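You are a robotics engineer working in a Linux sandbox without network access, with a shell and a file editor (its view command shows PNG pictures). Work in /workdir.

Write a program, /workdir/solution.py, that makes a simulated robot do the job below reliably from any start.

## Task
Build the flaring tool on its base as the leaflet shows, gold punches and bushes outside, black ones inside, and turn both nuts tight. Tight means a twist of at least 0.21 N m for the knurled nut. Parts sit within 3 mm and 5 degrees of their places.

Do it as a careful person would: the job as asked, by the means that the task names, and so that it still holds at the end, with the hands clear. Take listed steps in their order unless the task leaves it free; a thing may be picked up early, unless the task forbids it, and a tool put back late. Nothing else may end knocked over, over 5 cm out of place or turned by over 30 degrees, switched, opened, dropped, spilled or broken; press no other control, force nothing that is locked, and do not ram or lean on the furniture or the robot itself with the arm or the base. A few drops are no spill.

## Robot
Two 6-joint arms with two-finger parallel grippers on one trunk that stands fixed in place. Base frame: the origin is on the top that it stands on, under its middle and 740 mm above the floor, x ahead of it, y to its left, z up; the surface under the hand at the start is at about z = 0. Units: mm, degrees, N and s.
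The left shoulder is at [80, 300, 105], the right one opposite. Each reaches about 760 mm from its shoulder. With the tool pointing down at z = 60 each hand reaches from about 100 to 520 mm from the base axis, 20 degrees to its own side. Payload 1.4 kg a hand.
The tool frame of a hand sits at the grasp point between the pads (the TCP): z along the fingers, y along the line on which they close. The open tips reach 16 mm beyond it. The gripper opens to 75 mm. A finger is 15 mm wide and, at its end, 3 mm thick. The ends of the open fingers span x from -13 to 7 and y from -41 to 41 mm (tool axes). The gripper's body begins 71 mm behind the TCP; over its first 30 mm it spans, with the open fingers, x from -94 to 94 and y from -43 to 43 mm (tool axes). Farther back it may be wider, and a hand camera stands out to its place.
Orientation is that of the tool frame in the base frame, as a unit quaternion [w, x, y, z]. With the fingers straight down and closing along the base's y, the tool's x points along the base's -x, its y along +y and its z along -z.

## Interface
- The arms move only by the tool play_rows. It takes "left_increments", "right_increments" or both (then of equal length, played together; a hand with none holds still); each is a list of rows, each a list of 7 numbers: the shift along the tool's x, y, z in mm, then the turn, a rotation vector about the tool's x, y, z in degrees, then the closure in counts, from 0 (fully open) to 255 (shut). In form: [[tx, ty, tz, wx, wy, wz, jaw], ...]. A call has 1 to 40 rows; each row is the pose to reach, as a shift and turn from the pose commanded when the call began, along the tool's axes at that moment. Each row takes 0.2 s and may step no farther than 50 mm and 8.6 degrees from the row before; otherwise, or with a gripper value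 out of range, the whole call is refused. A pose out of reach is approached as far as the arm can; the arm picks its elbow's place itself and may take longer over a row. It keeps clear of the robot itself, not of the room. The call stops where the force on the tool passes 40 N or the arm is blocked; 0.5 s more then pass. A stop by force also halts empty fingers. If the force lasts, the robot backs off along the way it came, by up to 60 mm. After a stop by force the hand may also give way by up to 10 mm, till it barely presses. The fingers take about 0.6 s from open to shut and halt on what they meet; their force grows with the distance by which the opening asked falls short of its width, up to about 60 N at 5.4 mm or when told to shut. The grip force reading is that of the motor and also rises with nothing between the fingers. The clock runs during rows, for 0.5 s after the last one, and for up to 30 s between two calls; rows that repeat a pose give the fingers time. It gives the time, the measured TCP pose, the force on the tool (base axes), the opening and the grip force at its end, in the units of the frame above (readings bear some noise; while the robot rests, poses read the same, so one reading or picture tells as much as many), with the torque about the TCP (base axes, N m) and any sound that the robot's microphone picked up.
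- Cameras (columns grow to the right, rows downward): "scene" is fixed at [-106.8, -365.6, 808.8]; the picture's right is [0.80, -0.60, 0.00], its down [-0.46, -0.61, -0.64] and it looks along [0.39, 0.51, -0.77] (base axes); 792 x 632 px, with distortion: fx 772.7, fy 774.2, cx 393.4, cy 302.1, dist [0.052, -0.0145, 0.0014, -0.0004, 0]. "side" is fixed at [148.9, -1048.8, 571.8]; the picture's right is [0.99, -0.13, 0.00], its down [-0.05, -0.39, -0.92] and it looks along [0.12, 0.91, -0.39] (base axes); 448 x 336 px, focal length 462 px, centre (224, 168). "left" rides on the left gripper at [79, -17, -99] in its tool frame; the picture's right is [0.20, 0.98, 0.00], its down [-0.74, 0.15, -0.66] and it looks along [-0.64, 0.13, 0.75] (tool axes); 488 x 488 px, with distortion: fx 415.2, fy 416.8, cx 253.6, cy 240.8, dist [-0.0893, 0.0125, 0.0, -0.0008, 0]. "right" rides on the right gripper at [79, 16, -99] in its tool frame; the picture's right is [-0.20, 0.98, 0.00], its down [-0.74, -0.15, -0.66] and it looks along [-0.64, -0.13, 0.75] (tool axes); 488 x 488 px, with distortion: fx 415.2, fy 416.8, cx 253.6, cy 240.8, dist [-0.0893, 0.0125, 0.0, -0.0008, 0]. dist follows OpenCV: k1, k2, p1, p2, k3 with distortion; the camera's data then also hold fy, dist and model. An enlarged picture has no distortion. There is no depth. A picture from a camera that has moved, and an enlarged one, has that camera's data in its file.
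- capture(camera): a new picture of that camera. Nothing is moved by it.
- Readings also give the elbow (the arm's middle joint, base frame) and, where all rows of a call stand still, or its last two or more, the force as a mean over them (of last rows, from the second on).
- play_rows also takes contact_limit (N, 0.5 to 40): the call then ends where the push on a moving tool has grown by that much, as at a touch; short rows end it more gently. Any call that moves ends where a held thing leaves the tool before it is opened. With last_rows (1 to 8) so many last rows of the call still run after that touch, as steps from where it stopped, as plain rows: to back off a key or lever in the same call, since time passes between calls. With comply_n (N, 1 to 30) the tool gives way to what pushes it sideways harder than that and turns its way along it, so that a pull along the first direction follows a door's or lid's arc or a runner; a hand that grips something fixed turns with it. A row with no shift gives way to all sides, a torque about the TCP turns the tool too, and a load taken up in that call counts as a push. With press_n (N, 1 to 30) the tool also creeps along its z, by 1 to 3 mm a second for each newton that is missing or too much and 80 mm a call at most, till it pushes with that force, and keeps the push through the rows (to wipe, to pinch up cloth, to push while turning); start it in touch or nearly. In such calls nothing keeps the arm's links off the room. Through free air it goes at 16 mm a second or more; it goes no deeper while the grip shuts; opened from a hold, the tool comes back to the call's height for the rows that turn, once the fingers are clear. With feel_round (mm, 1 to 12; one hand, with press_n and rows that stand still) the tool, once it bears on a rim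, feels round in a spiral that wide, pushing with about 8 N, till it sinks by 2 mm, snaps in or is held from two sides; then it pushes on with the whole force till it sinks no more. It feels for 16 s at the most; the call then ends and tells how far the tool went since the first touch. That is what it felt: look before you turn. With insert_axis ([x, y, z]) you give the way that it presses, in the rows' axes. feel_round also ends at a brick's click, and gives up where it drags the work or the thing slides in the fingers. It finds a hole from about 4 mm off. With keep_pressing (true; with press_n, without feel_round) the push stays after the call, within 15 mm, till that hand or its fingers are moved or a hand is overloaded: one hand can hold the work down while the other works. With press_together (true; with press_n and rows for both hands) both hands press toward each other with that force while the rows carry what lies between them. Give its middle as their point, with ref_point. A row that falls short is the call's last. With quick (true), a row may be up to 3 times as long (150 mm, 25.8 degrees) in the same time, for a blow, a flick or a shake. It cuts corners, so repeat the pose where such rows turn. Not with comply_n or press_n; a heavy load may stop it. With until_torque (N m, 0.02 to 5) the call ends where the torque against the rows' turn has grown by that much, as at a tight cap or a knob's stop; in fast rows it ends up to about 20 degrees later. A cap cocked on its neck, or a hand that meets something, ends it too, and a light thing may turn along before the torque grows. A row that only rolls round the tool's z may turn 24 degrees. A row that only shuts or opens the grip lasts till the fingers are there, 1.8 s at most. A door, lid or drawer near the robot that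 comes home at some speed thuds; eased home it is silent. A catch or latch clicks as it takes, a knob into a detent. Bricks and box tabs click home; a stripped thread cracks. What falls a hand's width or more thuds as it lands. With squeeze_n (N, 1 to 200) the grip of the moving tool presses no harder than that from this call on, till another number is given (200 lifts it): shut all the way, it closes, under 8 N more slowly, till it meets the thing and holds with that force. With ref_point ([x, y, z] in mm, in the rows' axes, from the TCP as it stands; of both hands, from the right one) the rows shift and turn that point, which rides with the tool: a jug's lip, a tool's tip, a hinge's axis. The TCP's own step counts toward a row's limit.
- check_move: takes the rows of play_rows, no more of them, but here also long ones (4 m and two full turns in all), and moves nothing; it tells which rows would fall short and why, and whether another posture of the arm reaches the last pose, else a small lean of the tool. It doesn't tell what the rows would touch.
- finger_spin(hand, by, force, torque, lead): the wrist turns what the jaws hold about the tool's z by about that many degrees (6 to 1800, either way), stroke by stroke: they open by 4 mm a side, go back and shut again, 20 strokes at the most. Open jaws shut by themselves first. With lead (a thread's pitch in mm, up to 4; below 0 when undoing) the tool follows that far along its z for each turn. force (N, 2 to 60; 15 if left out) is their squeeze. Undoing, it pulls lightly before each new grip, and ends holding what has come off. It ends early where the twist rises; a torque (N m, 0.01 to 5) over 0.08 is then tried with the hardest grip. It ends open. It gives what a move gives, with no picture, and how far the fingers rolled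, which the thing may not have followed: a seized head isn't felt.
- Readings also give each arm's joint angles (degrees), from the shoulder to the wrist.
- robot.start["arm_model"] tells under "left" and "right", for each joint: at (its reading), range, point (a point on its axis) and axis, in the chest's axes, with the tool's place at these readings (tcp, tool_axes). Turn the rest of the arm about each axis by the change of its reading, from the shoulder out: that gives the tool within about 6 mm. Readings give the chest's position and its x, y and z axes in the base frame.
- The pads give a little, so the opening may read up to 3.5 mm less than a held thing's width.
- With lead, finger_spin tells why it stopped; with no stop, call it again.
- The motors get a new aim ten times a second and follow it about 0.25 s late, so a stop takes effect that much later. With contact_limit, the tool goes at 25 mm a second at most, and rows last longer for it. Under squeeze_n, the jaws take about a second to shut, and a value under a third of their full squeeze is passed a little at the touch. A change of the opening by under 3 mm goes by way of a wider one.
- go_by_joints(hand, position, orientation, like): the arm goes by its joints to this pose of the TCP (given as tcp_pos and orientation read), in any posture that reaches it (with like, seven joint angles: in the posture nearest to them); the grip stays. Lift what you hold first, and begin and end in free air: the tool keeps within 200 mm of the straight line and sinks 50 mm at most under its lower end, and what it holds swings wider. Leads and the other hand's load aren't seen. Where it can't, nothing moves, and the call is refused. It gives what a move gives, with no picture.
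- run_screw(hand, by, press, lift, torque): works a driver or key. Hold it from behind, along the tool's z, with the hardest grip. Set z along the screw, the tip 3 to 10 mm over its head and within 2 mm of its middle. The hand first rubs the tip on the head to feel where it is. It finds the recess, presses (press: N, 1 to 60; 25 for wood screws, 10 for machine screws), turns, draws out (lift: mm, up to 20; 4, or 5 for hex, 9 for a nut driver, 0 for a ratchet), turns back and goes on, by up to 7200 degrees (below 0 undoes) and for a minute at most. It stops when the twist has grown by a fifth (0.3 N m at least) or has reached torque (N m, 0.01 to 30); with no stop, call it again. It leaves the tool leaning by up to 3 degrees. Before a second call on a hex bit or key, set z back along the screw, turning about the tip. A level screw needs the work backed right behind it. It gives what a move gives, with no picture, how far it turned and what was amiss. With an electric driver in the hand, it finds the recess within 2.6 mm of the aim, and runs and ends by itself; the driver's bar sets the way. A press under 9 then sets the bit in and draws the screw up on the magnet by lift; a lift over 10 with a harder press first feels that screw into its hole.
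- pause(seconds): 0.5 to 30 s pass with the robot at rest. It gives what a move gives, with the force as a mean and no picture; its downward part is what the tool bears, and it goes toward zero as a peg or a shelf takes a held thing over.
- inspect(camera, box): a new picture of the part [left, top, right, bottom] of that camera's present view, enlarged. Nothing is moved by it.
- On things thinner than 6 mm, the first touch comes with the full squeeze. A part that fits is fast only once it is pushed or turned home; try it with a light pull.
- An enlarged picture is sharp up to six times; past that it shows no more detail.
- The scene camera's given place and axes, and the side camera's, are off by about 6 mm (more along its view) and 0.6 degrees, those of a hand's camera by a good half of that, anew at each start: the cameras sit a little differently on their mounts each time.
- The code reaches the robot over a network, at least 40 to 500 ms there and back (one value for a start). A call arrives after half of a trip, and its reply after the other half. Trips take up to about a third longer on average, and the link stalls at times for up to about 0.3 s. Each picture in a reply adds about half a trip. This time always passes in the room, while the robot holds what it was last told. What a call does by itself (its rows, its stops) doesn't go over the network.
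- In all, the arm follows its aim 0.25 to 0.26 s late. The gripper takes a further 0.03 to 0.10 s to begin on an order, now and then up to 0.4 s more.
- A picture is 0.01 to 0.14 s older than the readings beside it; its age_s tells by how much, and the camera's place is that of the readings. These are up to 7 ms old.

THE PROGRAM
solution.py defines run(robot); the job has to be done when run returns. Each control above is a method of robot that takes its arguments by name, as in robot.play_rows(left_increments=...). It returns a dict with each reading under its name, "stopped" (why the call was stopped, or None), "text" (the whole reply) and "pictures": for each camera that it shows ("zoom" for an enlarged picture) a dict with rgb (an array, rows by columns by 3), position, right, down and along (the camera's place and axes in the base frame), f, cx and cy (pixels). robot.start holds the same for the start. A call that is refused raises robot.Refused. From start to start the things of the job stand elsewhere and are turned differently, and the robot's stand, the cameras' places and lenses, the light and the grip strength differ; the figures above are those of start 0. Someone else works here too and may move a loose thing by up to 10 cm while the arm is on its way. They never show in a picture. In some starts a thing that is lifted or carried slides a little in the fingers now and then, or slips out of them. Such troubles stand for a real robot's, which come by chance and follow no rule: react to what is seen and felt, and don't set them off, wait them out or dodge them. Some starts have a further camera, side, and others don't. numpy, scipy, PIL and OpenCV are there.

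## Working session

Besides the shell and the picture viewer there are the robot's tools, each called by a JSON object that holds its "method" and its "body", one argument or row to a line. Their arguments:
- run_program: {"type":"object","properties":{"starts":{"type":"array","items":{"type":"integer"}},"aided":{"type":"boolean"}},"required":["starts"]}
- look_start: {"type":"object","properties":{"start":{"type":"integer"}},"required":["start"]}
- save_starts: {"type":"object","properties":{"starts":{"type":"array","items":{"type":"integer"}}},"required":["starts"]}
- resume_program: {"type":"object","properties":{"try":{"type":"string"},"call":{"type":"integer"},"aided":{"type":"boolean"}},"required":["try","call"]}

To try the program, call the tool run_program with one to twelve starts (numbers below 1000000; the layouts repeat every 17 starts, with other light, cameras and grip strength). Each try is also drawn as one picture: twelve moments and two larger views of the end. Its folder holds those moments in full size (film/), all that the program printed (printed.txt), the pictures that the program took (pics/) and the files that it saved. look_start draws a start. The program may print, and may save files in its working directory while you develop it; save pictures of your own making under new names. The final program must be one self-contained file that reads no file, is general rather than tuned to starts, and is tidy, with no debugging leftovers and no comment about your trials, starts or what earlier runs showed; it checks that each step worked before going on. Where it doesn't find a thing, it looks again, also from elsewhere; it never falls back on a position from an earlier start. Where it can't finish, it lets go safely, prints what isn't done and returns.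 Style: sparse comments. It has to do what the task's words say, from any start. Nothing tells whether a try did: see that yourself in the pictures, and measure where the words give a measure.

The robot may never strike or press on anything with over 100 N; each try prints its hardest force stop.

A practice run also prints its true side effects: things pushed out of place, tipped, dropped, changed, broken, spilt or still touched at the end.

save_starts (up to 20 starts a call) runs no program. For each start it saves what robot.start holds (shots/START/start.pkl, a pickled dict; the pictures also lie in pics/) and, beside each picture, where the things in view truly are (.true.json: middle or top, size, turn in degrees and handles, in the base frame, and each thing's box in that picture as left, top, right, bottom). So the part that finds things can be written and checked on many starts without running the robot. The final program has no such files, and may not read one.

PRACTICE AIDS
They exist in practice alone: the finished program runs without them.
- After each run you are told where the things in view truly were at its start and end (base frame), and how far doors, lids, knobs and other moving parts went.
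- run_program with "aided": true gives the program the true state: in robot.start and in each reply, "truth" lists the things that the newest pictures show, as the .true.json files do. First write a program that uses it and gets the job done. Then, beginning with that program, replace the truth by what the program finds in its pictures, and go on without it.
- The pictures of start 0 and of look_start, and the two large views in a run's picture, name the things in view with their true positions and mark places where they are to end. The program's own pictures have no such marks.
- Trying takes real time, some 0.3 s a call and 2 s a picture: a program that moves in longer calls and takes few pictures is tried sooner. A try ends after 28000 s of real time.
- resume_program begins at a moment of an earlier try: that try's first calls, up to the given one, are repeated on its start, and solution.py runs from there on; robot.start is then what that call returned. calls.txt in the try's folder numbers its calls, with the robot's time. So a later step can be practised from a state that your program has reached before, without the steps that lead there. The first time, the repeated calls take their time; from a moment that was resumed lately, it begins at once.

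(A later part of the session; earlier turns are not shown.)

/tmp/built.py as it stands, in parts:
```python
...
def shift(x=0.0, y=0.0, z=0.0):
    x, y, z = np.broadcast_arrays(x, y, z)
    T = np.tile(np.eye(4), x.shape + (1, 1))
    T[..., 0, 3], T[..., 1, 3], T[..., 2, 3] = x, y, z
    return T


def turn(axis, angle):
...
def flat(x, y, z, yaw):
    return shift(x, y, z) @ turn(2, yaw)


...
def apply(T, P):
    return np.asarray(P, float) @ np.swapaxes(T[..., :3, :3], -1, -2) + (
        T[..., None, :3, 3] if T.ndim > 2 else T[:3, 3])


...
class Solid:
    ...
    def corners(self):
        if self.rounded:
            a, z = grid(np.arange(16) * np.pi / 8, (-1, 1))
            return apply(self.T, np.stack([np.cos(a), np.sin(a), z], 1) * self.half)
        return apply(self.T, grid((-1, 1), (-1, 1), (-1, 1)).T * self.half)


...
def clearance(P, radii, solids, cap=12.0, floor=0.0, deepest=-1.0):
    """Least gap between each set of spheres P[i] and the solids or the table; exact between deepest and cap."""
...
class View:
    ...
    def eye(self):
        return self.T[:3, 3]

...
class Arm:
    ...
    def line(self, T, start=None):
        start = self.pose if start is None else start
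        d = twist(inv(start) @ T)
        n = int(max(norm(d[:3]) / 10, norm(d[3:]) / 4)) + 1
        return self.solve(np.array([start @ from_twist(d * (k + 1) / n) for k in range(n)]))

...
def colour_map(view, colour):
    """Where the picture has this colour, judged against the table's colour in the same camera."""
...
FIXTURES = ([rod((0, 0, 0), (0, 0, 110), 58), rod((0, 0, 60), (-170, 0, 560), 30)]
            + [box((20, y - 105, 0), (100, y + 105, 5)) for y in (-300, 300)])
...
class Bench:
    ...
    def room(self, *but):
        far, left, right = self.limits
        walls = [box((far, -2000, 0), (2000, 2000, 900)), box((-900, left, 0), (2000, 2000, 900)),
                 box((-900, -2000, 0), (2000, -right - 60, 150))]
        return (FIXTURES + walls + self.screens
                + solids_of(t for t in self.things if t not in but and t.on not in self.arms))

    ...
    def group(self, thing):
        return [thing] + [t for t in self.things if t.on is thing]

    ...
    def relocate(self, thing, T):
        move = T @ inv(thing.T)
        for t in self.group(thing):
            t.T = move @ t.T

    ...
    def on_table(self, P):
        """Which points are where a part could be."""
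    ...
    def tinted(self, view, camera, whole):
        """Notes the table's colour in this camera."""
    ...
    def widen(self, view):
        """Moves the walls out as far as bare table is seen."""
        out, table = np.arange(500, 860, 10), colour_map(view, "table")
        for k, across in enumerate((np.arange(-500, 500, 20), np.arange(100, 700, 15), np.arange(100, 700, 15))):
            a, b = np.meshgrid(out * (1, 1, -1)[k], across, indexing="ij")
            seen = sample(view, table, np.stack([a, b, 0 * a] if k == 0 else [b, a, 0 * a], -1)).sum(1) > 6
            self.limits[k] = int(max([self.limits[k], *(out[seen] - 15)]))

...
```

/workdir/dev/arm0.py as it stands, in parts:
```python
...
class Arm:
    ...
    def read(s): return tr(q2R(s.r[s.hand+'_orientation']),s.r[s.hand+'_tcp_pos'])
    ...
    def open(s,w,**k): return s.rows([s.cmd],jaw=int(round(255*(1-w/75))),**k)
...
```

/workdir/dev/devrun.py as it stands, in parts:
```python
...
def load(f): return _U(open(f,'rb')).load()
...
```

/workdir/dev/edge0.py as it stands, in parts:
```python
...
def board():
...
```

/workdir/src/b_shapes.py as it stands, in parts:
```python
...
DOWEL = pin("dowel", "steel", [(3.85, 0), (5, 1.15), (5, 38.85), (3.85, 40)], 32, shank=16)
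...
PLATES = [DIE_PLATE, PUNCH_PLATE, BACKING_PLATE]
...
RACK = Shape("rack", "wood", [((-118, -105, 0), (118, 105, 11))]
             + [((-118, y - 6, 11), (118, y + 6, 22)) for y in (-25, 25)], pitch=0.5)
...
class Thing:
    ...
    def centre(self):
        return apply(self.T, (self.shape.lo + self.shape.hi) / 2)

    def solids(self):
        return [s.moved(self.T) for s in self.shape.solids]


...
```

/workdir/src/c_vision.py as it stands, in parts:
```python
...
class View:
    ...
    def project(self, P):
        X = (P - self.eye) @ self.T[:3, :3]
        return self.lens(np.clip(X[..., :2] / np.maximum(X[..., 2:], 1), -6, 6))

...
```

```bash
cd /workdir/dev; cat >> benches.py <<'E'
_real=bench_of
def bench_of(n):
    """from 100 on: a made-up layout on the table of layout n%17"""
    b=_real(n%17)
    if n<100: return b
    g=np.random.default_rng(n); rack=[t for t in b.things if t.shape is RACK]
    pins=[t for t in b.things if t.shape.round and t.on is None]
    plates=[t for t in b.things if t.shape in PLATES[:2] and t.T[2,3]<18]
    movers=[b.base]+plates+pins
    def fits(t,T,gap,but):
        S=t.shape.spheres; P=apply(T,S[:,:3])
        return b.on_table(P).all() and clearance(P[None],S[:,3],b.room(*but),50,-np.inf)[0]>gap and min(norm(P.mean(0)[:2]-a.axis[:2]) for a in b.arms)<600 and P[:,0].min()>105
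    for _ in range(200):
        T=shift(*g.uniform((-90,-40),(25,40)))@b.board.T@turn(2,g.uniform(-7,7))
        if fits(b.board,T,10,b.group(b.board)+movers): b.relocate(b.board,T); break
    y=b.board.centre[1]
    for k,t in enumerate(movers):
        for _ in range(3000):
            if t is b.base: T=flat(g.uniform(215,520),y-g.uniform(130,330),0,g.uniform(0,180))
            elif t.shape in PLATES: T=flat(g.uniform(160,450),y-g.uniform(230,600),0,g.uniform(0,180))
            else: T=shift(g.uniform(120,650),y+np.clip(g.normal(-20,150),-430,240),20 if t.shape is DOWEL else 4.8)@(np.eye(4) if t.shape is DOWEL else turn(2,g.uniform(0,360))@turn(1,83))@shift(z=-20)
            if fits(t,T,7,movers[k:]): t.T=T; break
        else: raise SystemExit('%d no layout'%n)
    return b
E
sed -i "s/^t0=time.time(); m_main.run(r);.*/import io,contextlib; t0=time.time(); buf=io.StringIO()\nwith contextlib.redirect_stdout(buf): m_main.run(r)\nopen('\/tmp\/w\/dry%d.log'%n,'w').write('\\\\n'.join(OUT)); print(n,'t',round(time.time()-t0),r.calls,round(r.r['time_s']),'moves',sum(l.startswith('==') for l in OUT),buf.getvalue().replace('\\\\n',' | ')[:500],flush=True)/" t_dry.py; tail -4 t_dry.py
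cat > t_draw.py <<'E'
from benches import *
ims=[]
for n in map(int,sys.argv[2:]):
    b=bench_of(n); im=np.full((400,700,3),255,np.uint8)
    for s,c in [(s,(150,150,150)) for s in FIXTURES[:1]+FIXTURES[2:]+b.screens]+[(s,{'wood':(90,160,200),'gold':(0,200,255),'red':(0,0,200),'black':(0,0,0),'steel':(200,100,50),'blue':(255,0,0),'paper':(230,230,230)}[t.shape.colour]) for t in sorted(b.things,key=lambda t:-t.shape.hi[0]) for s in t.solids()]:
        P=s.corners(); cv2.fillConvexPoly(im,cv2.convexHull(np.int32(np.c_[350-P[:,1]/2,400-P[:,0]/2])),c)
    cv2.putText(im,str(n),(5,20),0,.7,(0,0,255),2); ims.append(im)
while len(ims)%3: ims.append(0*ims[0])
cv2.imwrite(sys.argv[1],np.vstack([np.hstack(ims[k:k+3]) for k in range(0,len(ims),3)]))
E
python3 t_draw.py /workdir/viz/syn.png 100 101 102 103 104 105
```

```text
m_main.Bench=lambda robot:b
import io,contextlib; t0=time.time(); buf=io.StringIO()
with contextlib.redirect_stdout(buf): m_main.run(r)
open('/tmp/w/dry%d.log'%n,'w').write('\n'.join(OUT)); print(n,'t',round(time.time()-t0),r.calls,round(r.r['time_s']),'moves',sum(l.startswith('==') for l in OUT),buf.getvalue().replace('\n',' | ')[:500],flush=True)Traceback (most recent call last):
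  File "/workdir/dev/t_draw.py", line 4, in <module>
    b=bench_of(n); im=np.full((400,700,3),255,np.uint8)
  File "/workdir/dev/benches.py", line 41, in bench_of
    if fits(b.board,T,10,b.group(b.board)+movers): b.relocate(b.board,T); break
       ~~~~^^^^^^^^^^^^^^^^^^^^^^^^^^^^^^^^^^^^^^
  File "/workdir/dev/benches.py", line 37, in fits
    S=t.shape.spheres; P=apply(T,S[:,:3])
      ^^^^^^^^^^^^^^^
AttributeError: 'Shape' object has no attribute 'spheres'
```

View /workdir/viz/syn.png

```text
The path /workdir/viz/syn.png does not exist. Please provide a valid path.
```

```bash
cd /workdir/dev; sed -i 's/        S=t.shape.spheres; P=apply(T,S\[:,:3\])/        S=getattr(t.shape,"spheres",None); S=grid(np.linspace(-100,100,21),np.linspace(-100,100,21),[17],[4]).T if S is None else S; P=apply(T,S[:,:3])/' benches.py; python3 t_draw.py /workdir/viz/syn.png 100 101 102 103 104 105
```

```text
(no output)
```

View /workdir/viz/syn.png

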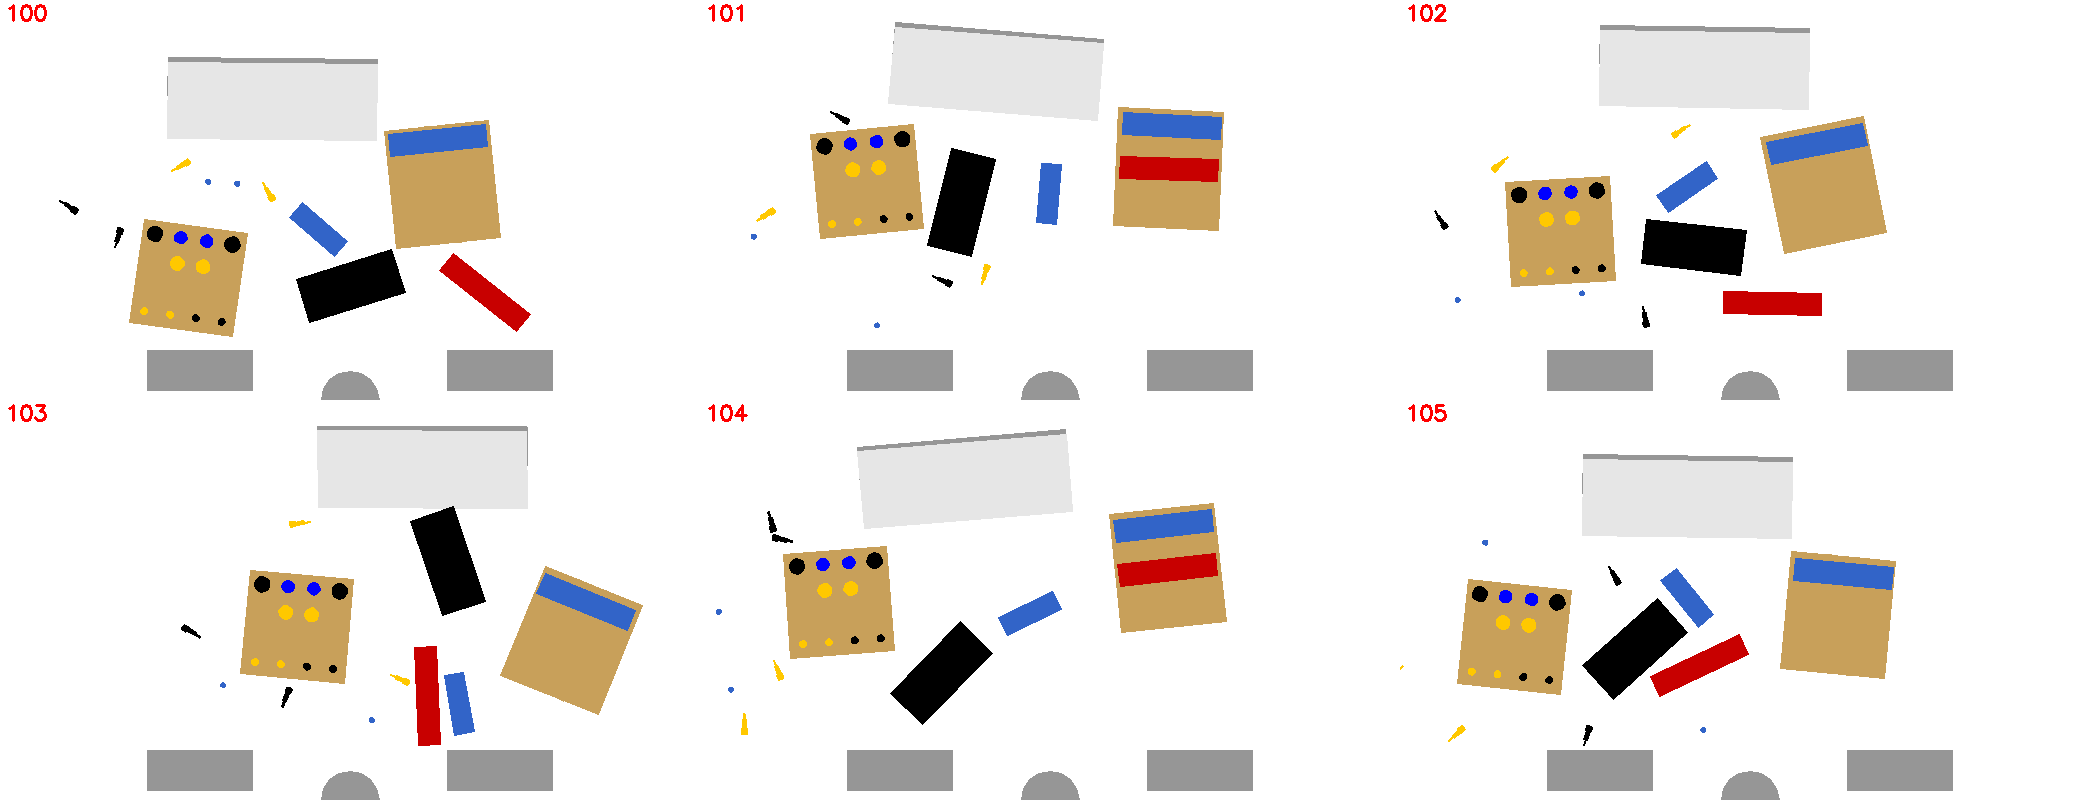

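```bash
cd /workdir/dev; python3 - <<'E'
s=open('t_dry.py').read()
s=s.replace("m_main.Bench=lambda robot:b\n","""class B(Bench):
    def __new__(c,robot): return b
m_main.Bench=B; m_main.overview=lambda b:(None,[]); m_main.find_again=lambda *a:0; seated=m_main.see_seated; m_main.see_seated=lambda *a:None
def again(b,*a): b.things+=b.refuted; b.refuted=[]
m_main.search=again
""")
open('t_dry.py','w').write(s)
E
cmp /workdir/solution.py /workdir/old/built_037.py; export OMP_NUM_THREADS=1 OPENBLAS_NUM_THREADS=1; nohup setsid bash -c 'seq 100 219 | nice -n 19 xargs -P2 -I{} bash -c "ulimit -t 420; python3 t_dry.py x {} 2>&1 || echo {} CUT" > /tmp/syn.txt' >/dev/null 2>&1 &
sleep 100; cat /tmp/syn.txt
```

```text
cat: /tmp/syn.txt: No such file or directory
```

```bash
cd /workdir/dev; ps aux | grep -c t_dry; cmp /workdir/solution.py /workdir/old/built_037.py && echo same; cat > /tmp/one.sh <<'E'
#!/bin/bash
export OMP_NUM_THREADS=1 OPENBLAS_NUM_THREADS=1; cd /workdir/dev; ulimit -t 420
python3 t_dry.py x $1 2>&1 || echo $1 CUT
E
cat > /tmp/all.sh <<'E'
#!/bin/bash
seq $1 $2 | nice -n 19 xargs -P2 -n1 /tmp/one.sh > $3
E
chmod +x /tmp/one.sh /tmp/all.sh; setsid nohup /tmp/all.sh 100 219 /tmp/syn.txt >/tmp/all.err 2>&1 < /dev/null & sleep 5; ls -l /tmp/syn.txt; cat /tmp/all.err; ps aux | grep t_dry | head; sleep 85; cat /tmp/syn.txt
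```

```text
1
same
bash: line 341: setsid: command not found
agent    12245  0.0  0.0   4320  2576 ?        S    10:49   0:00 grep t_dryls: cannot access '/tmp/syn.txt': No such file or directory
cat: /tmp/syn.txt: No such file or directory
```

```bash
nohup /tmp/all.sh 100 219 /tmp/syn.txt >/tmp/all.err 2>&1 < /dev/null & sleep 75; cat /tmp/all.err; ps aux | grep t_dry | head -3; cat /tmp/syn.txt
```

```text
agent    12276  0.0  0.0   4320  2672 ?        S    10:51   0:00 grep t_dry
100 t 56 625 1192 moves 19 Done: the tool is built and both nuts are tight. | 
```

{"method": "run_program", "body": {
  "starts": [113,114,115,116,118,123,120,121]
}}

```text
start 113: the program ran to its end; ended at 1856 s after 1083 calls; force stops 0; side effects: none; picture: runs/038_start113/film.png
truly, at the start (base frame, mm): tool base middle [484.0, -95.0, 58.0], turned -73.0 degrees; die plate middle [342.0, -208.0, 7.0], turned 131.0 degrees; punch plate middle [205.0, -334.0, 7.0], turned 84.0 degrees; backing plate middle [469.0, -377.0, 26.0], turned -92.0 degrees; gold die bush middle [305.0, 289.0, 34.0], turned -96.0 degrees; gold punch middle [541.0, 91.0, 5.0], turned -176.0 degrees; black die bush middle [295.0, 185.0, 34.0], turned -96.0 degrees; black punch middle [486.0, 49.0, 5.0], turned -94.0 degrees; black die bush middle [289.0, 134.0, 34.0], turned -96.0 degrees; black punch middle [243.0, 7.0, 5.0], turned 100.0 degrees; gold die bush middle [300.0, 237.0, 34.0], turned -96.0 degrees; gold punch middle [202.0, 204.0, 5.0], turned -85.0 degrees; dowel pin middle [502.0, 343.0, 20.0], turned -25.0 degrees; brass collar middle [403.0, 227.0, 40.0], turned -96.0 degrees; die spring middle [455.0, 222.0, 54.0], turned -96.0 degrees; dowel pin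 middle [203.0, 126.0, 20.0], turned -112.0 degrees
truly, at the end (base frame, mm): tool base middle [232.0, -73.0, 58.0], turned -12.0 degrees; die plate middle [232.0, -73.0, 29.0], turned 168.0 degrees; punch plate middle [232.0, -73.0, 77.0], turned -12.0 degrees; backing plate middle [232.0, -73.0, 98.0], turned 168.0 degrees; black punch middle [221.0, -71.0, 74.0], turned 111.0 degrees; gold punch middle [199.0, -66.0, 74.0], turned -153.0 degrees; dowel pin middle [183.0, -63.0, 26.0], turned -113.0 degrees; brass collar middle [310.0, -90.0, 27.0], turned -147.0 degrees; die spring middle [154.0, -56.0, 51.0], turned -162.0 degrees; dowel pin middle [280.0, -84.0, 26.0], turned 99.0 degrees; brass collar middle [153.0, -57.0, 27.0], turned -147.0 degrees; die spring middle [309.0, -90.0, 51.0], turned -132.0 degrees; knurled nut middle [153.0, -56.0, 110.0], turned 122.0 degrees; knurled nut middle [310.0, -90.0, 110.0], turned -167.0 degrees; tool plate rest middle [383.0, -374.0, 11.0], turned -92.0 degrees; tool parts block middle [375.0, 204.0, 21.0], turned -96.0 degrees
Setback at 1012 s: the gold punch cannot be fitted as it is held
Done: the tool is built and both nuts are tight.

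start 114: the program ran to its end; ended at 1131 s after 749 calls; force stops 0; side effects: none; picture: runs/038_start114/film.png
truly, at the start (base frame, mm): tool base middle [467.0, -40.0, 58.0], turned -77.0 degrees; die plate middle [201.0, -268.0, 7.0], turned -83.0 degrees; punch plate middle [395.0, -330.0, 29.0], turned -110.0 degrees; backing plate middle [475.0, -360.0, 26.0], turned -110.0 degrees; gold die bush middle [303.0, 332.0, 34.0], turned -93.0 degrees; gold punch middle [597.0, 264.0, 5.0], turned 61.0 degrees; black die bush middle [298.0, 228.0, 34.0], turned -93.0 degrees; black punch middle [202.0, 152.0, 5.0], turned 118.0 degrees; black die bush middle [295.0, 176.0, 34.0], turned -93.0 degrees; black punch middle [537.0, 177.0, 5.0], turned 128.0 degrees; gold die bush middle [300.0, 280.0, 34.0], turned -93.0 degrees; gold punch middle [391.0, 385.0, 5.0], turned 94.0 degrees; dowel pin middle [302.0, 407.0, 20.0], turned 135.0 degrees; brass collar middle [404.0, 275.0, 40.0], turned -93.0 degrees; die spring middle [456.0, 272.0, 54.0], turned -93.0 degrees; dowel pin middle [342.0, -118.0, 20.0], turned 161.0 degrees
truly, at the end (base frame, mm): tool base middle [216.0, 5.0, 58.0], turned -34.0 degrees; die plate middle [216.0, 5.0, 29.0], turned 146.0 degrees; punch plate middle [216.0, 5.0, 77.0], turned -34.0 degrees; backing plate middle [475.0, -360.0, 26.0], turned -110.0 degrees; gold die bush middle [188.0, 24.0, 35.0], turned -169.0 degrees; gold punch middle [243.0, -13.0, 74.0], turned 179.0 degrees; black die bush middle [206.0, 12.0, 35.0], turned -140.0 degrees; black punch middle [207.0, 11.0, 74.0], turned -46.0 degrees; black die bush middle [225.0, -1.0, 35.0], turned -139.0 degrees; black punch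 middle [561.0, 131.0, 5.0], turned -94.0 degrees; gold die bush middle [243.0, -13.0, 35.0], turned -125.0 degrees; gold punch middle [189.0, 24.0, 74.0], turned -31.0 degrees; dowel pin middle [175.0, 33.0, 26.0], turned -170.0 degrees; brass collar middle [282.0, -40.0, 27.0], turned -139.0 degrees; die spring middle [150.0, 50.0, 51.0], turned -154.0 degrees; brass collar middle [150.0, 50.0, 27.0], turned -139.0 degrees
Setback at 1009 s: the jaws did not close on the black punch
Setback at 1027 s: the left arm was stopped: stopped in row 4 (left hand): the arm was blocked; the commanded pose is now the measured one
Setback at 1036 s: the left arm was stopped: stopped in row 3 (left hand): the arm was blocked; the commanded pose is now the measured one
Setback at 1092 s: the black punch is not where it was
Setback at 1103 s: the left arm was stopped: stopped in row 23 (left hand): the arm was blocked; the commanded pose is now the measured one
Setback at 1107 s: the left arm was stopped: stopped in row 3 (left hand): the arm was blocked (forearm on something outside); the commanded pose is now the measured one
Setback at 1112 s: the left arm was stopped: stopped in row 3 (left hand): the arm was blocked; the commanded pose is now the measured one
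Setback at 1116 s: the left arm was stopped: stopped in row 3 (left hand): the arm was blocked; the commanded pose is now the measured one
Setback at 1120 s: the left arm was stopped: stopped in row 3 (left hand): the arm was blocked; the commanded pose is now the measured one
Setback at 1124 s: the left arm was stopped: stopped in row 3 (left hand): the arm was blocked; the commanded pose is now the measured one
Not done (too many setbacks). Not fitted: black punch, backing plate, nut, nut. Nuts not tight: 2.

start 115: the program ran to its end; ended at 1784 s after 1104 calls; force stops 0; side effects: none; picture: runs/038_start115/film.png
truly, at the start (base frame, mm): tool base middle [514.0, -134.0, 58.0], turned -87.0 degrees; die plate middle [316.0, -498.0, 15.0], turned 129.0 degrees; punch plate middle [339.0, -180.0, 7.0], turned 28.0 degrees; backing plate middle [558.0, -479.0, 26.0], turned -100.0 degrees; gold die bush middle [317.0, 258.0, 34.0], turned -90.0 degrees; gold punch middle [210.0, 157.0, 5.0], turned -78.0 degrees; black die bush middle [317.0, 154.0, 34.0], turned -90.0 degrees; black punch middle [362.0, 5.0, 5.0], turned 87.0 degrees; black die bush middle [317.0, 102.0, 34.0], turned -90.0 degrees; black punch middle [506.0, 43.0, 5.0], turned 115.0 degrees; gold die bush middle [317.0, 206.0, 34.0], turned -90.0 degrees; gold punch middle [218.0, 339.0, 5.0], turned -34.0 degrees; dowel pin middle [406.0, 64.0, 20.0], turned -176.0 degrees; brass collar middle [421.0, 206.0, 40.0], turned -90.0 degrees; die spring middle [473.0, 206.0, 54.0], turned -90.0 degrees; dowel pin middle [523.0, 305.0, 20.0], turned -65.0 degrees
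truly, at the end (base frame, mm): tool base middle [240.0, -84.0, 58.0], turned 155.0 degrees; die plate middle [240.0, -84.0, 29.0], turned 155.0 degrees; punch plate middle [241.0, -84.0, 77.0], turned 155.0 degrees; backing plate middle [240.0, -84.0, 98.0], turned -25.0 degrees; gold punch middle [211.0, -70.0, 74.0], turned -29.0 degrees; black punch middle [251.0, -89.0, 74.0], turned 32.0 degrees; dowel pin middle [195.0, -63.0, 26.0], turned -51.0 degrees; brass collar middle [313.0, -117.0, 27.0], turned -130.0 degrees; die spring middle [313.0, -118.0, 51.0], turned -130.0 degrees; brass collar middle [168.0, -50.0, 27.0], turned -145.0 degrees; die spring middle [168.0, -50.0, 51.0], turned -159.0 degrees; knurled nut middle [313.0, -117.0, 110.0], turned 129.0 degrees; knurled nut middle [168.0, -50.0, 110.0], turned -164.0 degrees; tool parts block middle [395.0, 180.0, 21.0], turned -90.0 degrees; tool plate rest middle [473.0, -463.0, 11.0], turned -100.0 degrees
Setback at 1112 s: the backing plate did not come up
Done: the tool is built and both nuts are tight.

start 116: the program ran to its end; ended at 1742 s after 1052 calls; force stops 0; side effects: none; picture: runs/038_start116/film.png
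truly, at the start (base frame, mm): tool base middle [225.0, 53.0, 58.0], turned -147.0 degrees; die plate middle [214.0, -181.0, 7.0], turned -62.0 degrees; punch plate middle [419.0, -324.0, 29.0], turned -111.0 degrees; backing plate middle [499.0, -354.0, 26.0], turned -111.0 degrees; gold die bush middle [304.0, 355.0, 34.0], turned -92.0 degrees; gold punch middle [376.0, 500.0, 5.0], turned 79.0 degrees; black die bush middle [301.0, 252.0, 34.0], turned -92.0 degrees; black punch middle [444.0, 408.0, 5.0], turned 103.0 degrees; black die bush middle [299.0, 200.0, 34.0], turned -92.0 degrees; black punch middle [629.0, 355.0, 5.0], turned -19.0 degrees; gold die bush middle [302.0, 304.0, 34.0], turned -92.0 degrees; gold punch middle [566.0, 336.0, 5.0], turned 16.0 degrees; dowel pin middle [303.0, 412.0, 20.0], turned -33.0 degrees; brass collar middle [406.0, 300.0, 40.0], turned -92.0 degrees; die spring middle [458.0, 298.0, 54.0], turned -92.0 degrees; dowel pin middle [376.0, 436.0, 20.0], turned -156.0 degrees
truly, at the end (base frame, mm): tool base middle [225.0, 53.0, 58.0], turned -147.0 degrees; die plate middle [224.0, 53.0, 29.0], turned -147.0 degrees; punch plate middle [224.0, 53.0, 77.0], turned -147.0 degrees; backing plate middle [224.0, 53.0, 98.0], turned -147.0 degrees; brass collar middle [292.0, 96.0, 27.0], turned 78.0 degrees; die spring middle [291.0, 97.0, 51.0], turned -132.0 degrees; brass collar middle [158.0, 9.0, 27.0], turned 63.0 degrees; die spring middle [157.0, 9.0, 51.0], turned -162.0 degrees; knurled nut middle [292.0, 97.0, 110.0], turned 99.0 degrees; knurled nut middle [158.0, 9.0, 110.0], turned -61.0 degrees; tool plate rest middle [419.0, -324.0, 11.0], turned -111.0 degrees; tool parts block middle [380.0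, 275.0, 21.0], turned -92.0 degrees
Setback at 795 s: the black punch has tumbled
Done: the tool is built and both nuts are tight.

start 118: the program ran to its end; ended at 1562 s after 1005 calls; force stops 0; side effects: none; picture: runs/038_start118/film.png
truly, at the start (base frame, mm): tool base middle [255.0, 58.0, 58.0], turned -165.0 degrees; die plate middle [233.0, -246.0, 7.0], turned -99.0 degrees; punch plate middle [460.0, -231.0, 29.0], turned -91.0 degrees; backing plate middle [546.0, -233.0, 26.0], turned -91.0 degrees; gold die bush middle [324.0, 457.0, 34.0], turned -88.0 degrees; gold punch middle [427.0, 566.0, 5.0], turned 154.0 degrees; black die bush middle [329.0, 353.0, 34.0], turned -88.0 degrees; black punch middle [634.0, 442.0, 5.0], turned -139.0 degrees; black die bush middle [331.0, 301.0, 34.0], turned -88.0 degrees; black punch middle [411.0, 220.0, 5.0], turned -59.0 degrees; gold die bush middle [326.0, 405.0, 34.0], turned -88.0 degrees; gold punch middle [240.0, 221.0, 5.0], turned 92.0 degrees; dowel pin middle [541.0, 370.0, 20.0], turned -2.0 degrees; brass collar middle [430.0, 409.0, 40.0], turned -88.0 degrees; die spring middle [482.0, 412.0, 54.0], turned -88.0 degrees; dowel pin middle [225.0, 198.0, 20.0], turned 71.0 degrees
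truly, at the end (base frame, mm): tool base middle [253.0, 78.0, 58.0], turned -153.0 degrees; die plate middle [254.0, 78.0, 29.0], turned -153.0 degrees; punch plate middle [253.0, 78.0, 77.0], turned -153.0 degrees; backing plate middle [546.0, -233.0, 26.0], turned -91.0 degrees; gold punch middle [224.0, 63.0, 74.0], turned -52.0 degrees; black punch middle [603.0, 483.0, 20.0], turned -166.0 degrees; black punch middle [243.0, 73.0, 74.0], turned -6.0 degrees; gold punch middle [283.0, 93.0, 74.0], turned 76.0 degrees; brass collar middle [324.0, 114.0, 27.0], turned -3.0 degrees; die spring middle [324.0, 114.0, 51.0], turned -137.0 degrees; dowel pin middle [298.0, 100.0, 26.0], turned -52.0 degrees; brass collar middle [182.0, 41.0, 27.0], turned -168.0 degrees; die spring middle [182.0, 41.0, 51.0], turned -152.0 degrees; knurled nut middle [480.0, 464.0, 43.0], turned -87.0 degrees; knurled nut middle [487.0, 308.0, 43.0], turned -87.0 degrees; tool parts block middle [406.0, 382.0, 21.0], turned -87.0 degrees
Setback at 919 s: the black punch has slipped out
Setback at 995 s: the jaws did not close on the gold punch
Setback at 1036 s: the gold punch is not where it was
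Setback at 1183 s: no arm can take the black punch
Setback at 1245 s: no arm can take the black punch
Setback at 1306 s: no arm can take the black punch
Setback at 1367 s: no arm can take the black punch
Setback at 1428 s: no arm can take the black punch
Setback at 1488 s: no arm can take the black punch
Setback at 1549 s: no arm can take the black punch
Not done (too many setbacks). Not fitted: black punch, backing plate, nut, nut. Nuts not tight: 2.

start 123: the program ran to its end; ended at 1709 s after 941 calls; force stops 0; side effects: none; picture: runs/038_start123/film.png
truly, at the start (base frame, mm): tool base middle [433.0, -166.0, 58.0], turned -2.0 degrees; die plate middle [189.0, -256.0, 13.0], turned -140.0 degrees; punch plate middle [278.0, -426.0, 19.0], turned 178.0 degrees; backing plate middle [414.0, -377.0, 26.0], turned -94.0 degrees; gold die bush middle [240.0, 212.0, 34.0], turned -88.0 degrees; gold punch middle [484.0, 43.0, 5.0], turned -179.0 degrees; black die bush middle [245.0, 108.0, 34.0], turned -88.0 degrees; black punch middle [486.0, -9.0, 5.0], turned 40.0 degrees; black die bush middle [247.0, 56.0, 34.0], turned -88.0 degrees; black punch middle [360.0, 355.0, 5.0], turned 56.0 degrees; gold die bush middle [243.0, 160.0, 34.0], turned -88.0 degrees; gold punch middle [444.0, -61.0, 5.0], turned -14.0 degrees; dowel pin middle [264.0, 330.0, 20.0], turned -19.0 degrees; brass collar middle [346.0, 164.0, 40.0], turned -88.0 degrees; die spring middle [398.0, 166.0, 54.0], turned -88.0 degrees; dowel pin middle [394.0, -2.0, 20.0], turned -59.0 degrees
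truly, at the end (base frame, mm): tool base middle [219.0, -94.0, 58.0], turned -18.0 degrees; die plate middle [218.0, -94.0, 29.0], turned -18.0 degrees; punch plate middle [219.0, -95.0, 77.0], turned 162.0 degrees; backing plate middle [219.0, -94.0, 98.0], turned 162.0 degrees; gold punch middle [250.0, -105.0, 74.0], turned -13.0 degrees; black die bush middle [229.0, -97.0, 35.0], turned -105.0 degrees; black punch middle [209.0, -91.0, 74.0], turned 78.0 degrees; black die bush middle [208.0, -91.0, 35.0], turned -93.0 degrees; dowel pin middle [266.0, -110.0, 26.0], turned -82.0 degrees; brass collar middle [143.0, -70.0, 27.0], turned -138.0 degrees; die spring middle [295.0, -120.0, 51.0], turned -123.0 degrees; dowel pin middle [171.0, -79.0, 26.0], turned 119.0 degrees; brass collar middle [295.0, -119.0, 27.0], turned 41.0 degrees; die spring middle [142.0, -69.0, 51.0], turned -138.0 degrees; knurled nut middle [295.0, -119.0, 110.0], turned -154.0 degrees; knurled nut middle [143.0, -69.0, 110.0], turned -174.0 degrees
Done: the tool is built and both nuts are tight.

start 120: the program ran to its end; ended at 1706 s after 1035 calls; force stops 0; side effects: none; picture: runs/038_start120/film.png
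truly, at the start (base frame, mm): tool base middle [467.0, -111.0, 58.0], turned -120.0 degrees; die plate middle [336.0, -173.0, 7.0], turned 95.0 degrees; punch plate middle [165.0, -409.0, 13.0], turned -106.0 degrees; backing plate middle [393.0, -467.0, 26.0], turned -112.0 degrees; gold die bush middle [317.0, 208.0, 34.0], turned -90.0 degrees; gold punch middle [224.0, 9.0, 5.0], turned 161.0 degrees; black die bush middle [317.0, 104.0, 34.0], turned -90.0 degrees; black punch middle [192.0, 135.0, 5.0], turned 92.0 degrees; black die bush middle [317.0, 52.0, 34.0], turned -90.0 degrees; black punch middle [134.0, -6.0, 5.0], turned 150.0 degrees; gold die bush middle [317.0, 156.0, 34.0], turned -90.0 degrees; gold punch middle [493.0, 312.0, 5.0], turned 143.0 degrees; dowel pin middle [267.0, 268.0, 20.0], turned 91.0 degrees; brass collar middle [421.0, 156.0, 40.0], turned -90.0 degrees; die spring middle [473.0, 156.0, 54.0], turned -90.0 degrees; dowel pin middle [263.0, 59.0, 20.0], turned -21.0 degrees
truly, at the end (base frame, mm): tool base middle [224.0, -70.0, 58.0], turned 172.0 degrees; die plate middle [224.0, -70.0, 29.0], turned -8.0 degrees; punch plate middle [224.0, -70.0, 77.0], turned 172.0 degrees; backing plate middle [224.0, -70.0, 98.0], turned -8.0 degrees; gold die bush middle [256.0, -75.0, 35.0], turned 127.0 degrees; gold punch middle [256.0, -75.0, 74.0], turned -51.0 degrees; black die bush middle [235.0, -72.0, 35.0], turned -113.0 degrees; black punch middle [235.0, -72.0, 74.0], turned 5.0 degrees; black die bush middle [213.0, -69.0, 35.0], turned -113.0 degrees; black punch middle [213.0, -68.0, 74.0], turned -52.0 degrees; gold die bush middle [191.0, -66.0, 35.0], turned -98.0 degrees; dowel pin middle [174.0, -63.0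, 26.0], turned 114.0 degrees; brass collar middle [144.0, -58.0, 27.0], turned -158.0 degrees; die spring middle [303.0, -82.0, 51.0], turned -128.0 degrees; dowel pin middle [273.0, -77.0, 26.0], turned -29.0 degrees; brass collar middle [303.0, -82.0, 27.0], turned -113.0 degrees
Setback at 340 s: the base is not where it was drawn to
Done: the tool is built and both nuts are tight.

start 121: the program ran to its end; ended at 1688 s after 1018 calls; force stops 0; side effects: none; picture: runs/038_start121/film.png
truly, at the start (base frame, mm): tool base middle [369.0, 121.0, 58.0], turned -90.0 degrees; die plate middle [318.0, -160.0, 17.0], turned 147.0 degrees; punch plate middle [455.0, -233.0, 29.0], turned -84.0 degrees; backing plate middle [540.0, -224.0, 26.0], turned -84.0 degrees; gold die bush middle [291.0, 474.0, 34.0], turned -82.0 degrees; gold punch middle [254.0, -7.0, 5.0], turned -137.0 degrees; black die bush middle [306.0, 371.0, 34.0], turned -82.0 degrees; black punch middle [635.0, 454.0, 5.0], turned 143.0 degrees; black die bush middle [313.0, 320.0, 34.0], turned -82.0 degrees; black punch middle [442.0, 217.0, 5.0], turned 12.0 degrees; gold die bush middle [298.0, 423.0, 34.0], turned -82.0 degrees; gold punch middle [239.0, 108.0, 5.0], turned -168.0 degrees; dowel pin middle [440.0, 261.0, 20.0], turned 117.0 degrees; brass collar middle [401.0, 438.0, 40.0], turned -82.0 degrees; die spring middle [453.0, 445.0, 54.0], turned -82.0 degrees; dowel pin middle [491.0, 233.0, 20.0], turned -115.0 degrees
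truly, at the end (base frame, mm): tool base middle [206.0, 77.0, 58.0], turned -152.0 degrees; die plate middle [206.0, 77.0, 29.0], turned -152.0 degrees; punch plate middle [206.0, 77.0, 77.0], turned -152.0 degrees; backing plate middle [206.0, 76.0, 98.0], turned 28.0 degrees; gold punch middle [177.0, 61.0, 74.0], turned -9.0 degrees; black punch middle [197.0, 72.0, 74.0], turned -151.0 degrees; gold punch middle [236.0, 92.0, 74.0], turned -9.0 degrees; dowel pin middle [162.0, 53.0, 26.0], turned -6.0 degrees; brass collar middle [277.0, 114.0, 27.0], turned -3.0 degrees; die spring middle [276.0, 114.0, 51.0], turned -152.0 degrees; dowel pin middle [250.0, 100.0, 26.0], turned 4.0 degrees; brass collar middle [135.0, 39.0, 27.0], turned 57.0 degrees; die spring middle [135.0, 40.0, 51.0], turned -167.0 degrees; knurled nut middle [277.0, 114.0, 110.0], turned 126.0 degrees; knurled nut middle [135.0, 40.0, 110.0], turned 154.0 degrees; tool parts block middle [379.0, 408.0, 21.0], turned -82.0 degrees
Done: the tool is built and both nuts are tight.
```

```bash
cd /workdir; wc -l /tmp/syn.txt; grep -vc "moves [0-9]* Done" /tmp/syn.txt; grep -v "moves [0-9]* Done" /tmp/syn.txt | cut -c1-330; cat > tools/sheet.py <<'E'
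"""sheet.py OUT run t0 t1 [size] [cols] [scene]: the pictures between two robot times"""
import sys,glob,cv2,re,numpy as np
out,d,t0,t1=sys.argv[1],sys.argv[2],float(sys.argv[3]),float(sys.argv[4]); S=int(sys.argv[5]) if len(sys.argv)>5 else 300; C=int(sys.argv[6]) if len(sys.argv)>6 else 6
T=[(int(l.split()[0]),float(l.split()[1])) for l in open(d+'/calls.txt') if l[0].isdigit() and l.split()[-1] in('capture','inspect')]
P=sorted((int(re.match(r'(\d+)',f.split('/')[-1]).group(1)),f) for f in glob.glob(d+'/pics/*.png')); P=[p for p in P if p[0]]
assert len(P)==len(T),(len(P),len(T))
ims=[]
for (n,f),(c,t) in zip(P,T):
    if t0<=t<=t1:
        im=cv2.imread(f)
        if im.shape[0]!=im.shape[1] and not (len(sys.argv)>7 and 'scene' in f): continue
        im=cv2.resize(im,(S,S),interpolation=cv2.INTER_AREA); cv2.putText(im,'#%d %ds %s'%(n,t,f.split('_')[-1][0]),(3,16),0,0.55,(0,255,255),2); ims.append(im)
print(len(ims))
while len(ims)%C: ims.append(0*ims[0])
cv2.imwrite(out,np.vstack([np.hstack(ims[k:k+C]) for k in range(0,len(ims),C)]))
E
python3 tools/sheet.py viz/s1.png runs/038_start114 990 1140 330 5 scene; tail -50 runs/038_start114/calls.txt | tr '\n' ';'
```

```text
51 /tmp/syn.txt
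7
111 t 41 95 195 moves 4 Setback at 163 s: no arm can take the dowel | Setback at 168 s: no arm can take the dowel | Setback at 171 s: no arm can take the dowel | Setback at 173 s: no arm can take the dowel | Setback at 176 s: no arm can take the dowel | Setback at 178 s: no arm can take the dowel | Setback at 181 s: no arm can t
123 t 91 60 106 moves 2 Setback at 74 s: the black punch is in the way of the base | Setback at 76 s: the black punch is in the way of the base | Setback at 79 s: the black punch is in the way of the base | Setback at 81 s: the black punch is in the way of the base | Setback at 84 s: the black punch is in the way of the base | S
121 t 628 440 718 moves 18 Setback at 685 s: no arm can take the black punch | Setback at 688 s: no arm can take the black punch | Setback at 690 s: no arm can take the black punch | Setback at 693 s: no arm can take the black punch | Setback at 696 s: no arm can take the black punch | Setback at 698 s: no arm can take the black
129 t 337 409 630 moves 16 Setback at 599 s: no arm can take the black punch | Setback at 601 s: no arm can take the black punch | Setback at 604 s: no arm can take the black punch | Setback at 607 s: no arm can take the black punch | Setback at 609 s: no arm can take the black punch | Setback at 612 s: no arm can take the black
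144 t 161 420 655 moves 17 Setback at 623 s: no arm can take the black punch | Setback at 625 s: no arm can take the black punch | Setback at 628 s: no arm can take the black punch | Setback at 631 s: no arm can take the black punch | Setback at 633 s: no arm can take the black punch | Setback at 636 s: no arm can take the black
148 t 72 70 134 moves 3 Setback at 100 s: no arm can take the dowel | Setback at 103 s: no arm can take the dowel | Setback at 105 s: no arm can take the dowel | Setback at 108 s: no arm can take the dowel | Setback at 111 s: no arm can take the dowel | Setback at 113 s: no arm can take the dowel | Setback at 116 s: no arm can t
147 t 165 461 740 moves 19 Setback at 711 s: no arm can take the gold punch | Setback at 714 s: no arm can take the gold punch | Setback at 717 s: no arm can take the gold punch | Setback at 719 s: no arm can take the gold punch | Setback at 722 s: no arm can take the gold punch | Setback at 725 s: no arm can take the gold punch
9
700 1042.0 s inspect;701 1042.2 s inspect;702 1042.5 s inspect;703 1042.7 s inspect;704 1042.9 s inspect;705 1043.1 s inspect;706 1043.3 s inspect;707 1043.5 s inspect;708 1043.7 s inspect;709 1043.8 s inspect;710 1044.0 s inspect;711 1044.2 s inspect;712 1044.4 s inspect;713 1050.1 s play_rows;714 1055.0 s play_rows;715 1055.1 s capture;716 1055.3 s inspect;717 1055.5 s inspect;718 1055.8 s inspect;719 1060.0 s play_rows;720 1064.9 s play_rows;721 1065.1 s capture;722 1065.4 s inspect;723 1065.6 s inspect;724 1070.9 s play_rows;725 1071.0 s capture;726 1092.9 s play_rows;727 1093.0 s inspect;728 1096.8 s play_rows;729 1098.0 s play_rows;730 1103.8 s play_rows;731 1105.0 s play_rows;732 1106.2 s play_rows;733 1107.8 s play_rows;734 1109.1 s play_rows;735 1110.3 s play_rows;736 1112.0 s play_rows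;737 1113.3 s play_rows;738 1114.5 s play_rows;739 1116.0 s play_rows;740 1117.3 s play_rows;741 1118.5 s play_rows;742 1120.2 s play_rows;743 1121.4 s play_rows;744 1122.6 s play_rows;745 1124.1 s play_rows;746 1125.3 s play_rows;747 1127.4 s play_rows;748 1128.6 s play_rows;749 1130.6 s play_rows;
```

View /workdir/viz/s1.png

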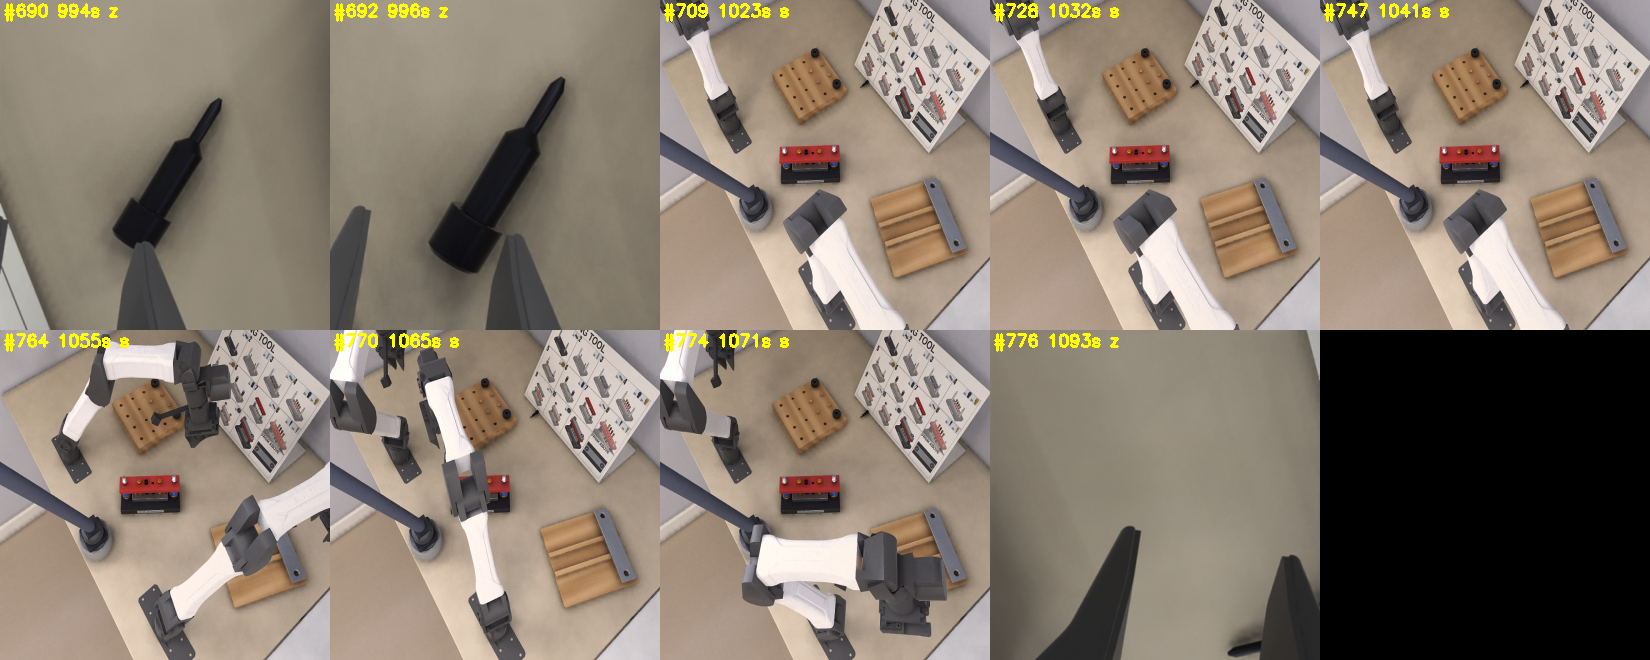

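View /workdir/runs/038_start114/film.png

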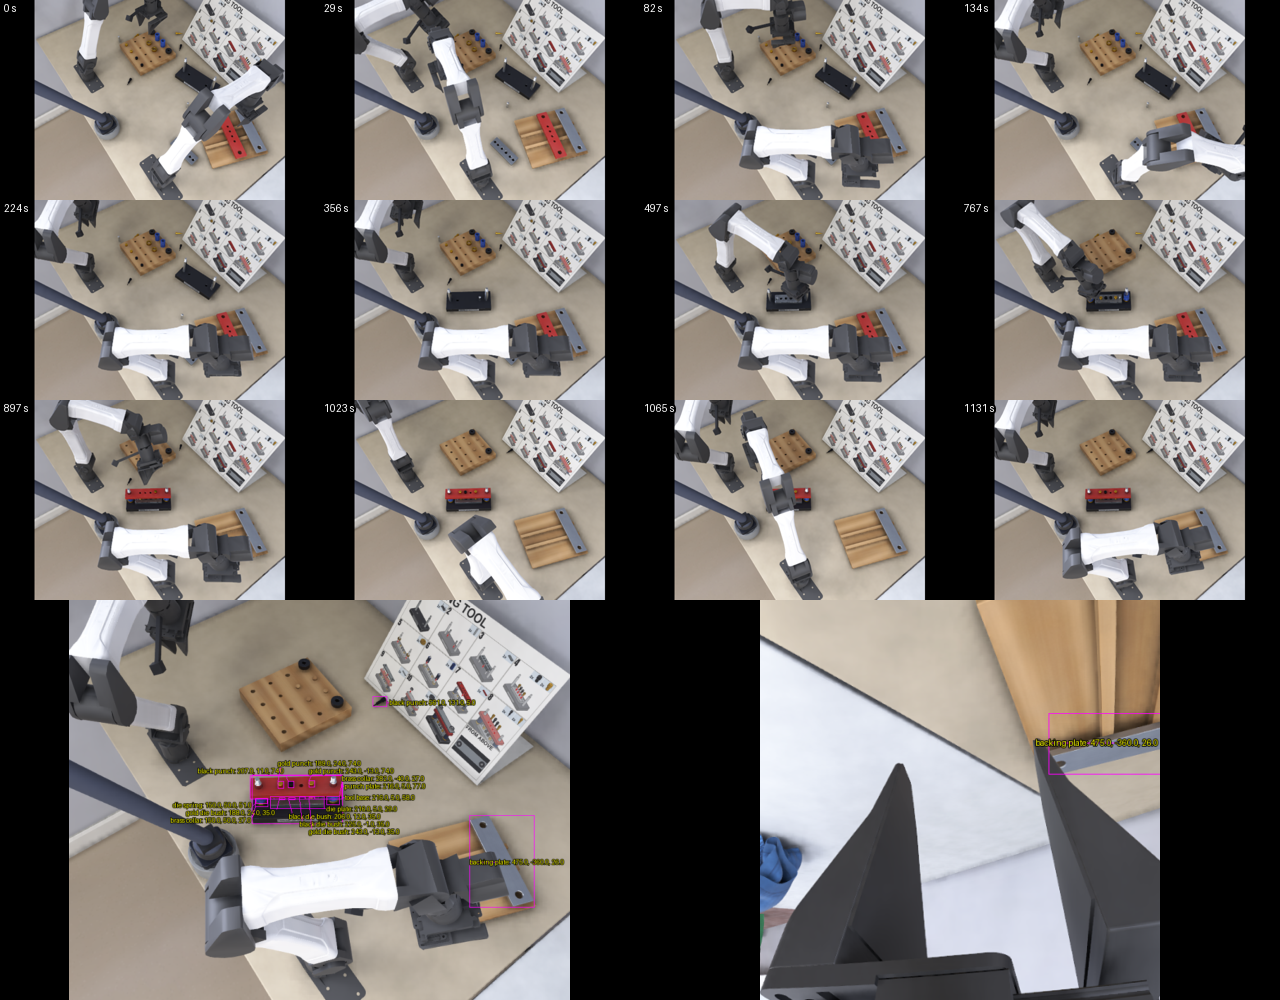

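```bash
cd /workdir/dev; cat > t_wall.py <<'E'
from benches import *
def pic(f):
    p=json.load(open(f[:-4]+'.json')); p['rgb']=cv2.imread(f)[...,::-1].copy(); return p
if __name__=='__main__':
  d=sys.argv[1]; n=int(d.split('start')[-1]); b=bench_of(n%17); ims=[]
  fs=sorted(glob.glob(d+'/pics/*_scene.png'),key=lambda f:int(f.split('/')[-1].split('_')[0]))
  for f in fs:
    v=View(pic(f)); b.limits=[680,520,520]; b.tinted(v,'scene',True); b.widen(v); print(f.split('/')[-1],b.limits,v.white)
    im=v.rgb[...,::-1].copy(); im[colour_map(v,'table')]//=np.array([2,1,2],np.uint8)
    for y in (520,600,700,800):
        uv=np.int32(v.project(np.array([(x,y,0.) for x in (100,700)]))); cv2.line(im,tuple(map(int,uv[0])),tuple(map(int,uv[1])),(0,0,255))
    ims.append(im)
  cv2.imwrite('/workdir/viz/s1.png',np.hstack([ims[int(k)] for k in sys.argv[2:]]))
E
python3 t_wall.py /workdir/runs/038_start114 1 -5; pkill -f all.sh; pkill xargs; pkill -f t_dry; grep -n "def filled" -A12 ../src/c_vision.py
```

```text
000_scene.png [805, 715, 520] [174. 157. 138.]
004_scene.png [805, 715, 520] [162. 144. 127.]
024_scene.png [805, 715, 520] [164. 147. 129.]
032_scene.png [805, 705, 520] [159. 142. 126.]
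038_scene.png [805, 715, 520] [164. 147. 130.]
709_scene.png [805, 705, 520] [167. 147. 128.]
728_scene.png [805, 705, 520] [167. 147. 128.]
747_scene.png [805, 705, 520] [167. 147. 128.]
764_scene.png [815, 715, 520] [167. 148. 131.]
770_scene.png [805, 715, 520] [166. 148. 130.]
774_scene.png [805, 715, 520] [157. 139. 121.]
70:    def filled(self, other):
71-        """This view with its masked parts taken from another view of the same camera."""
72-        out = copy.copy(self)
73-        out.rgb, out.mask = np.where(self.mask[..., None], other.rgb, self.rgb), self.mask & other.mask
74-        return out
75-
76-    def cover(self, things):
77-        return self.paint([s.corners() for s in solids_of(things)])
78-
79-    def profiles(self, uv, n, reach):
80-        s = np.arange(-reach - 1, reach + 1.01, 0.5)
81-        total = 0
82-        for side in (-1.5, 0, 1.5):
```

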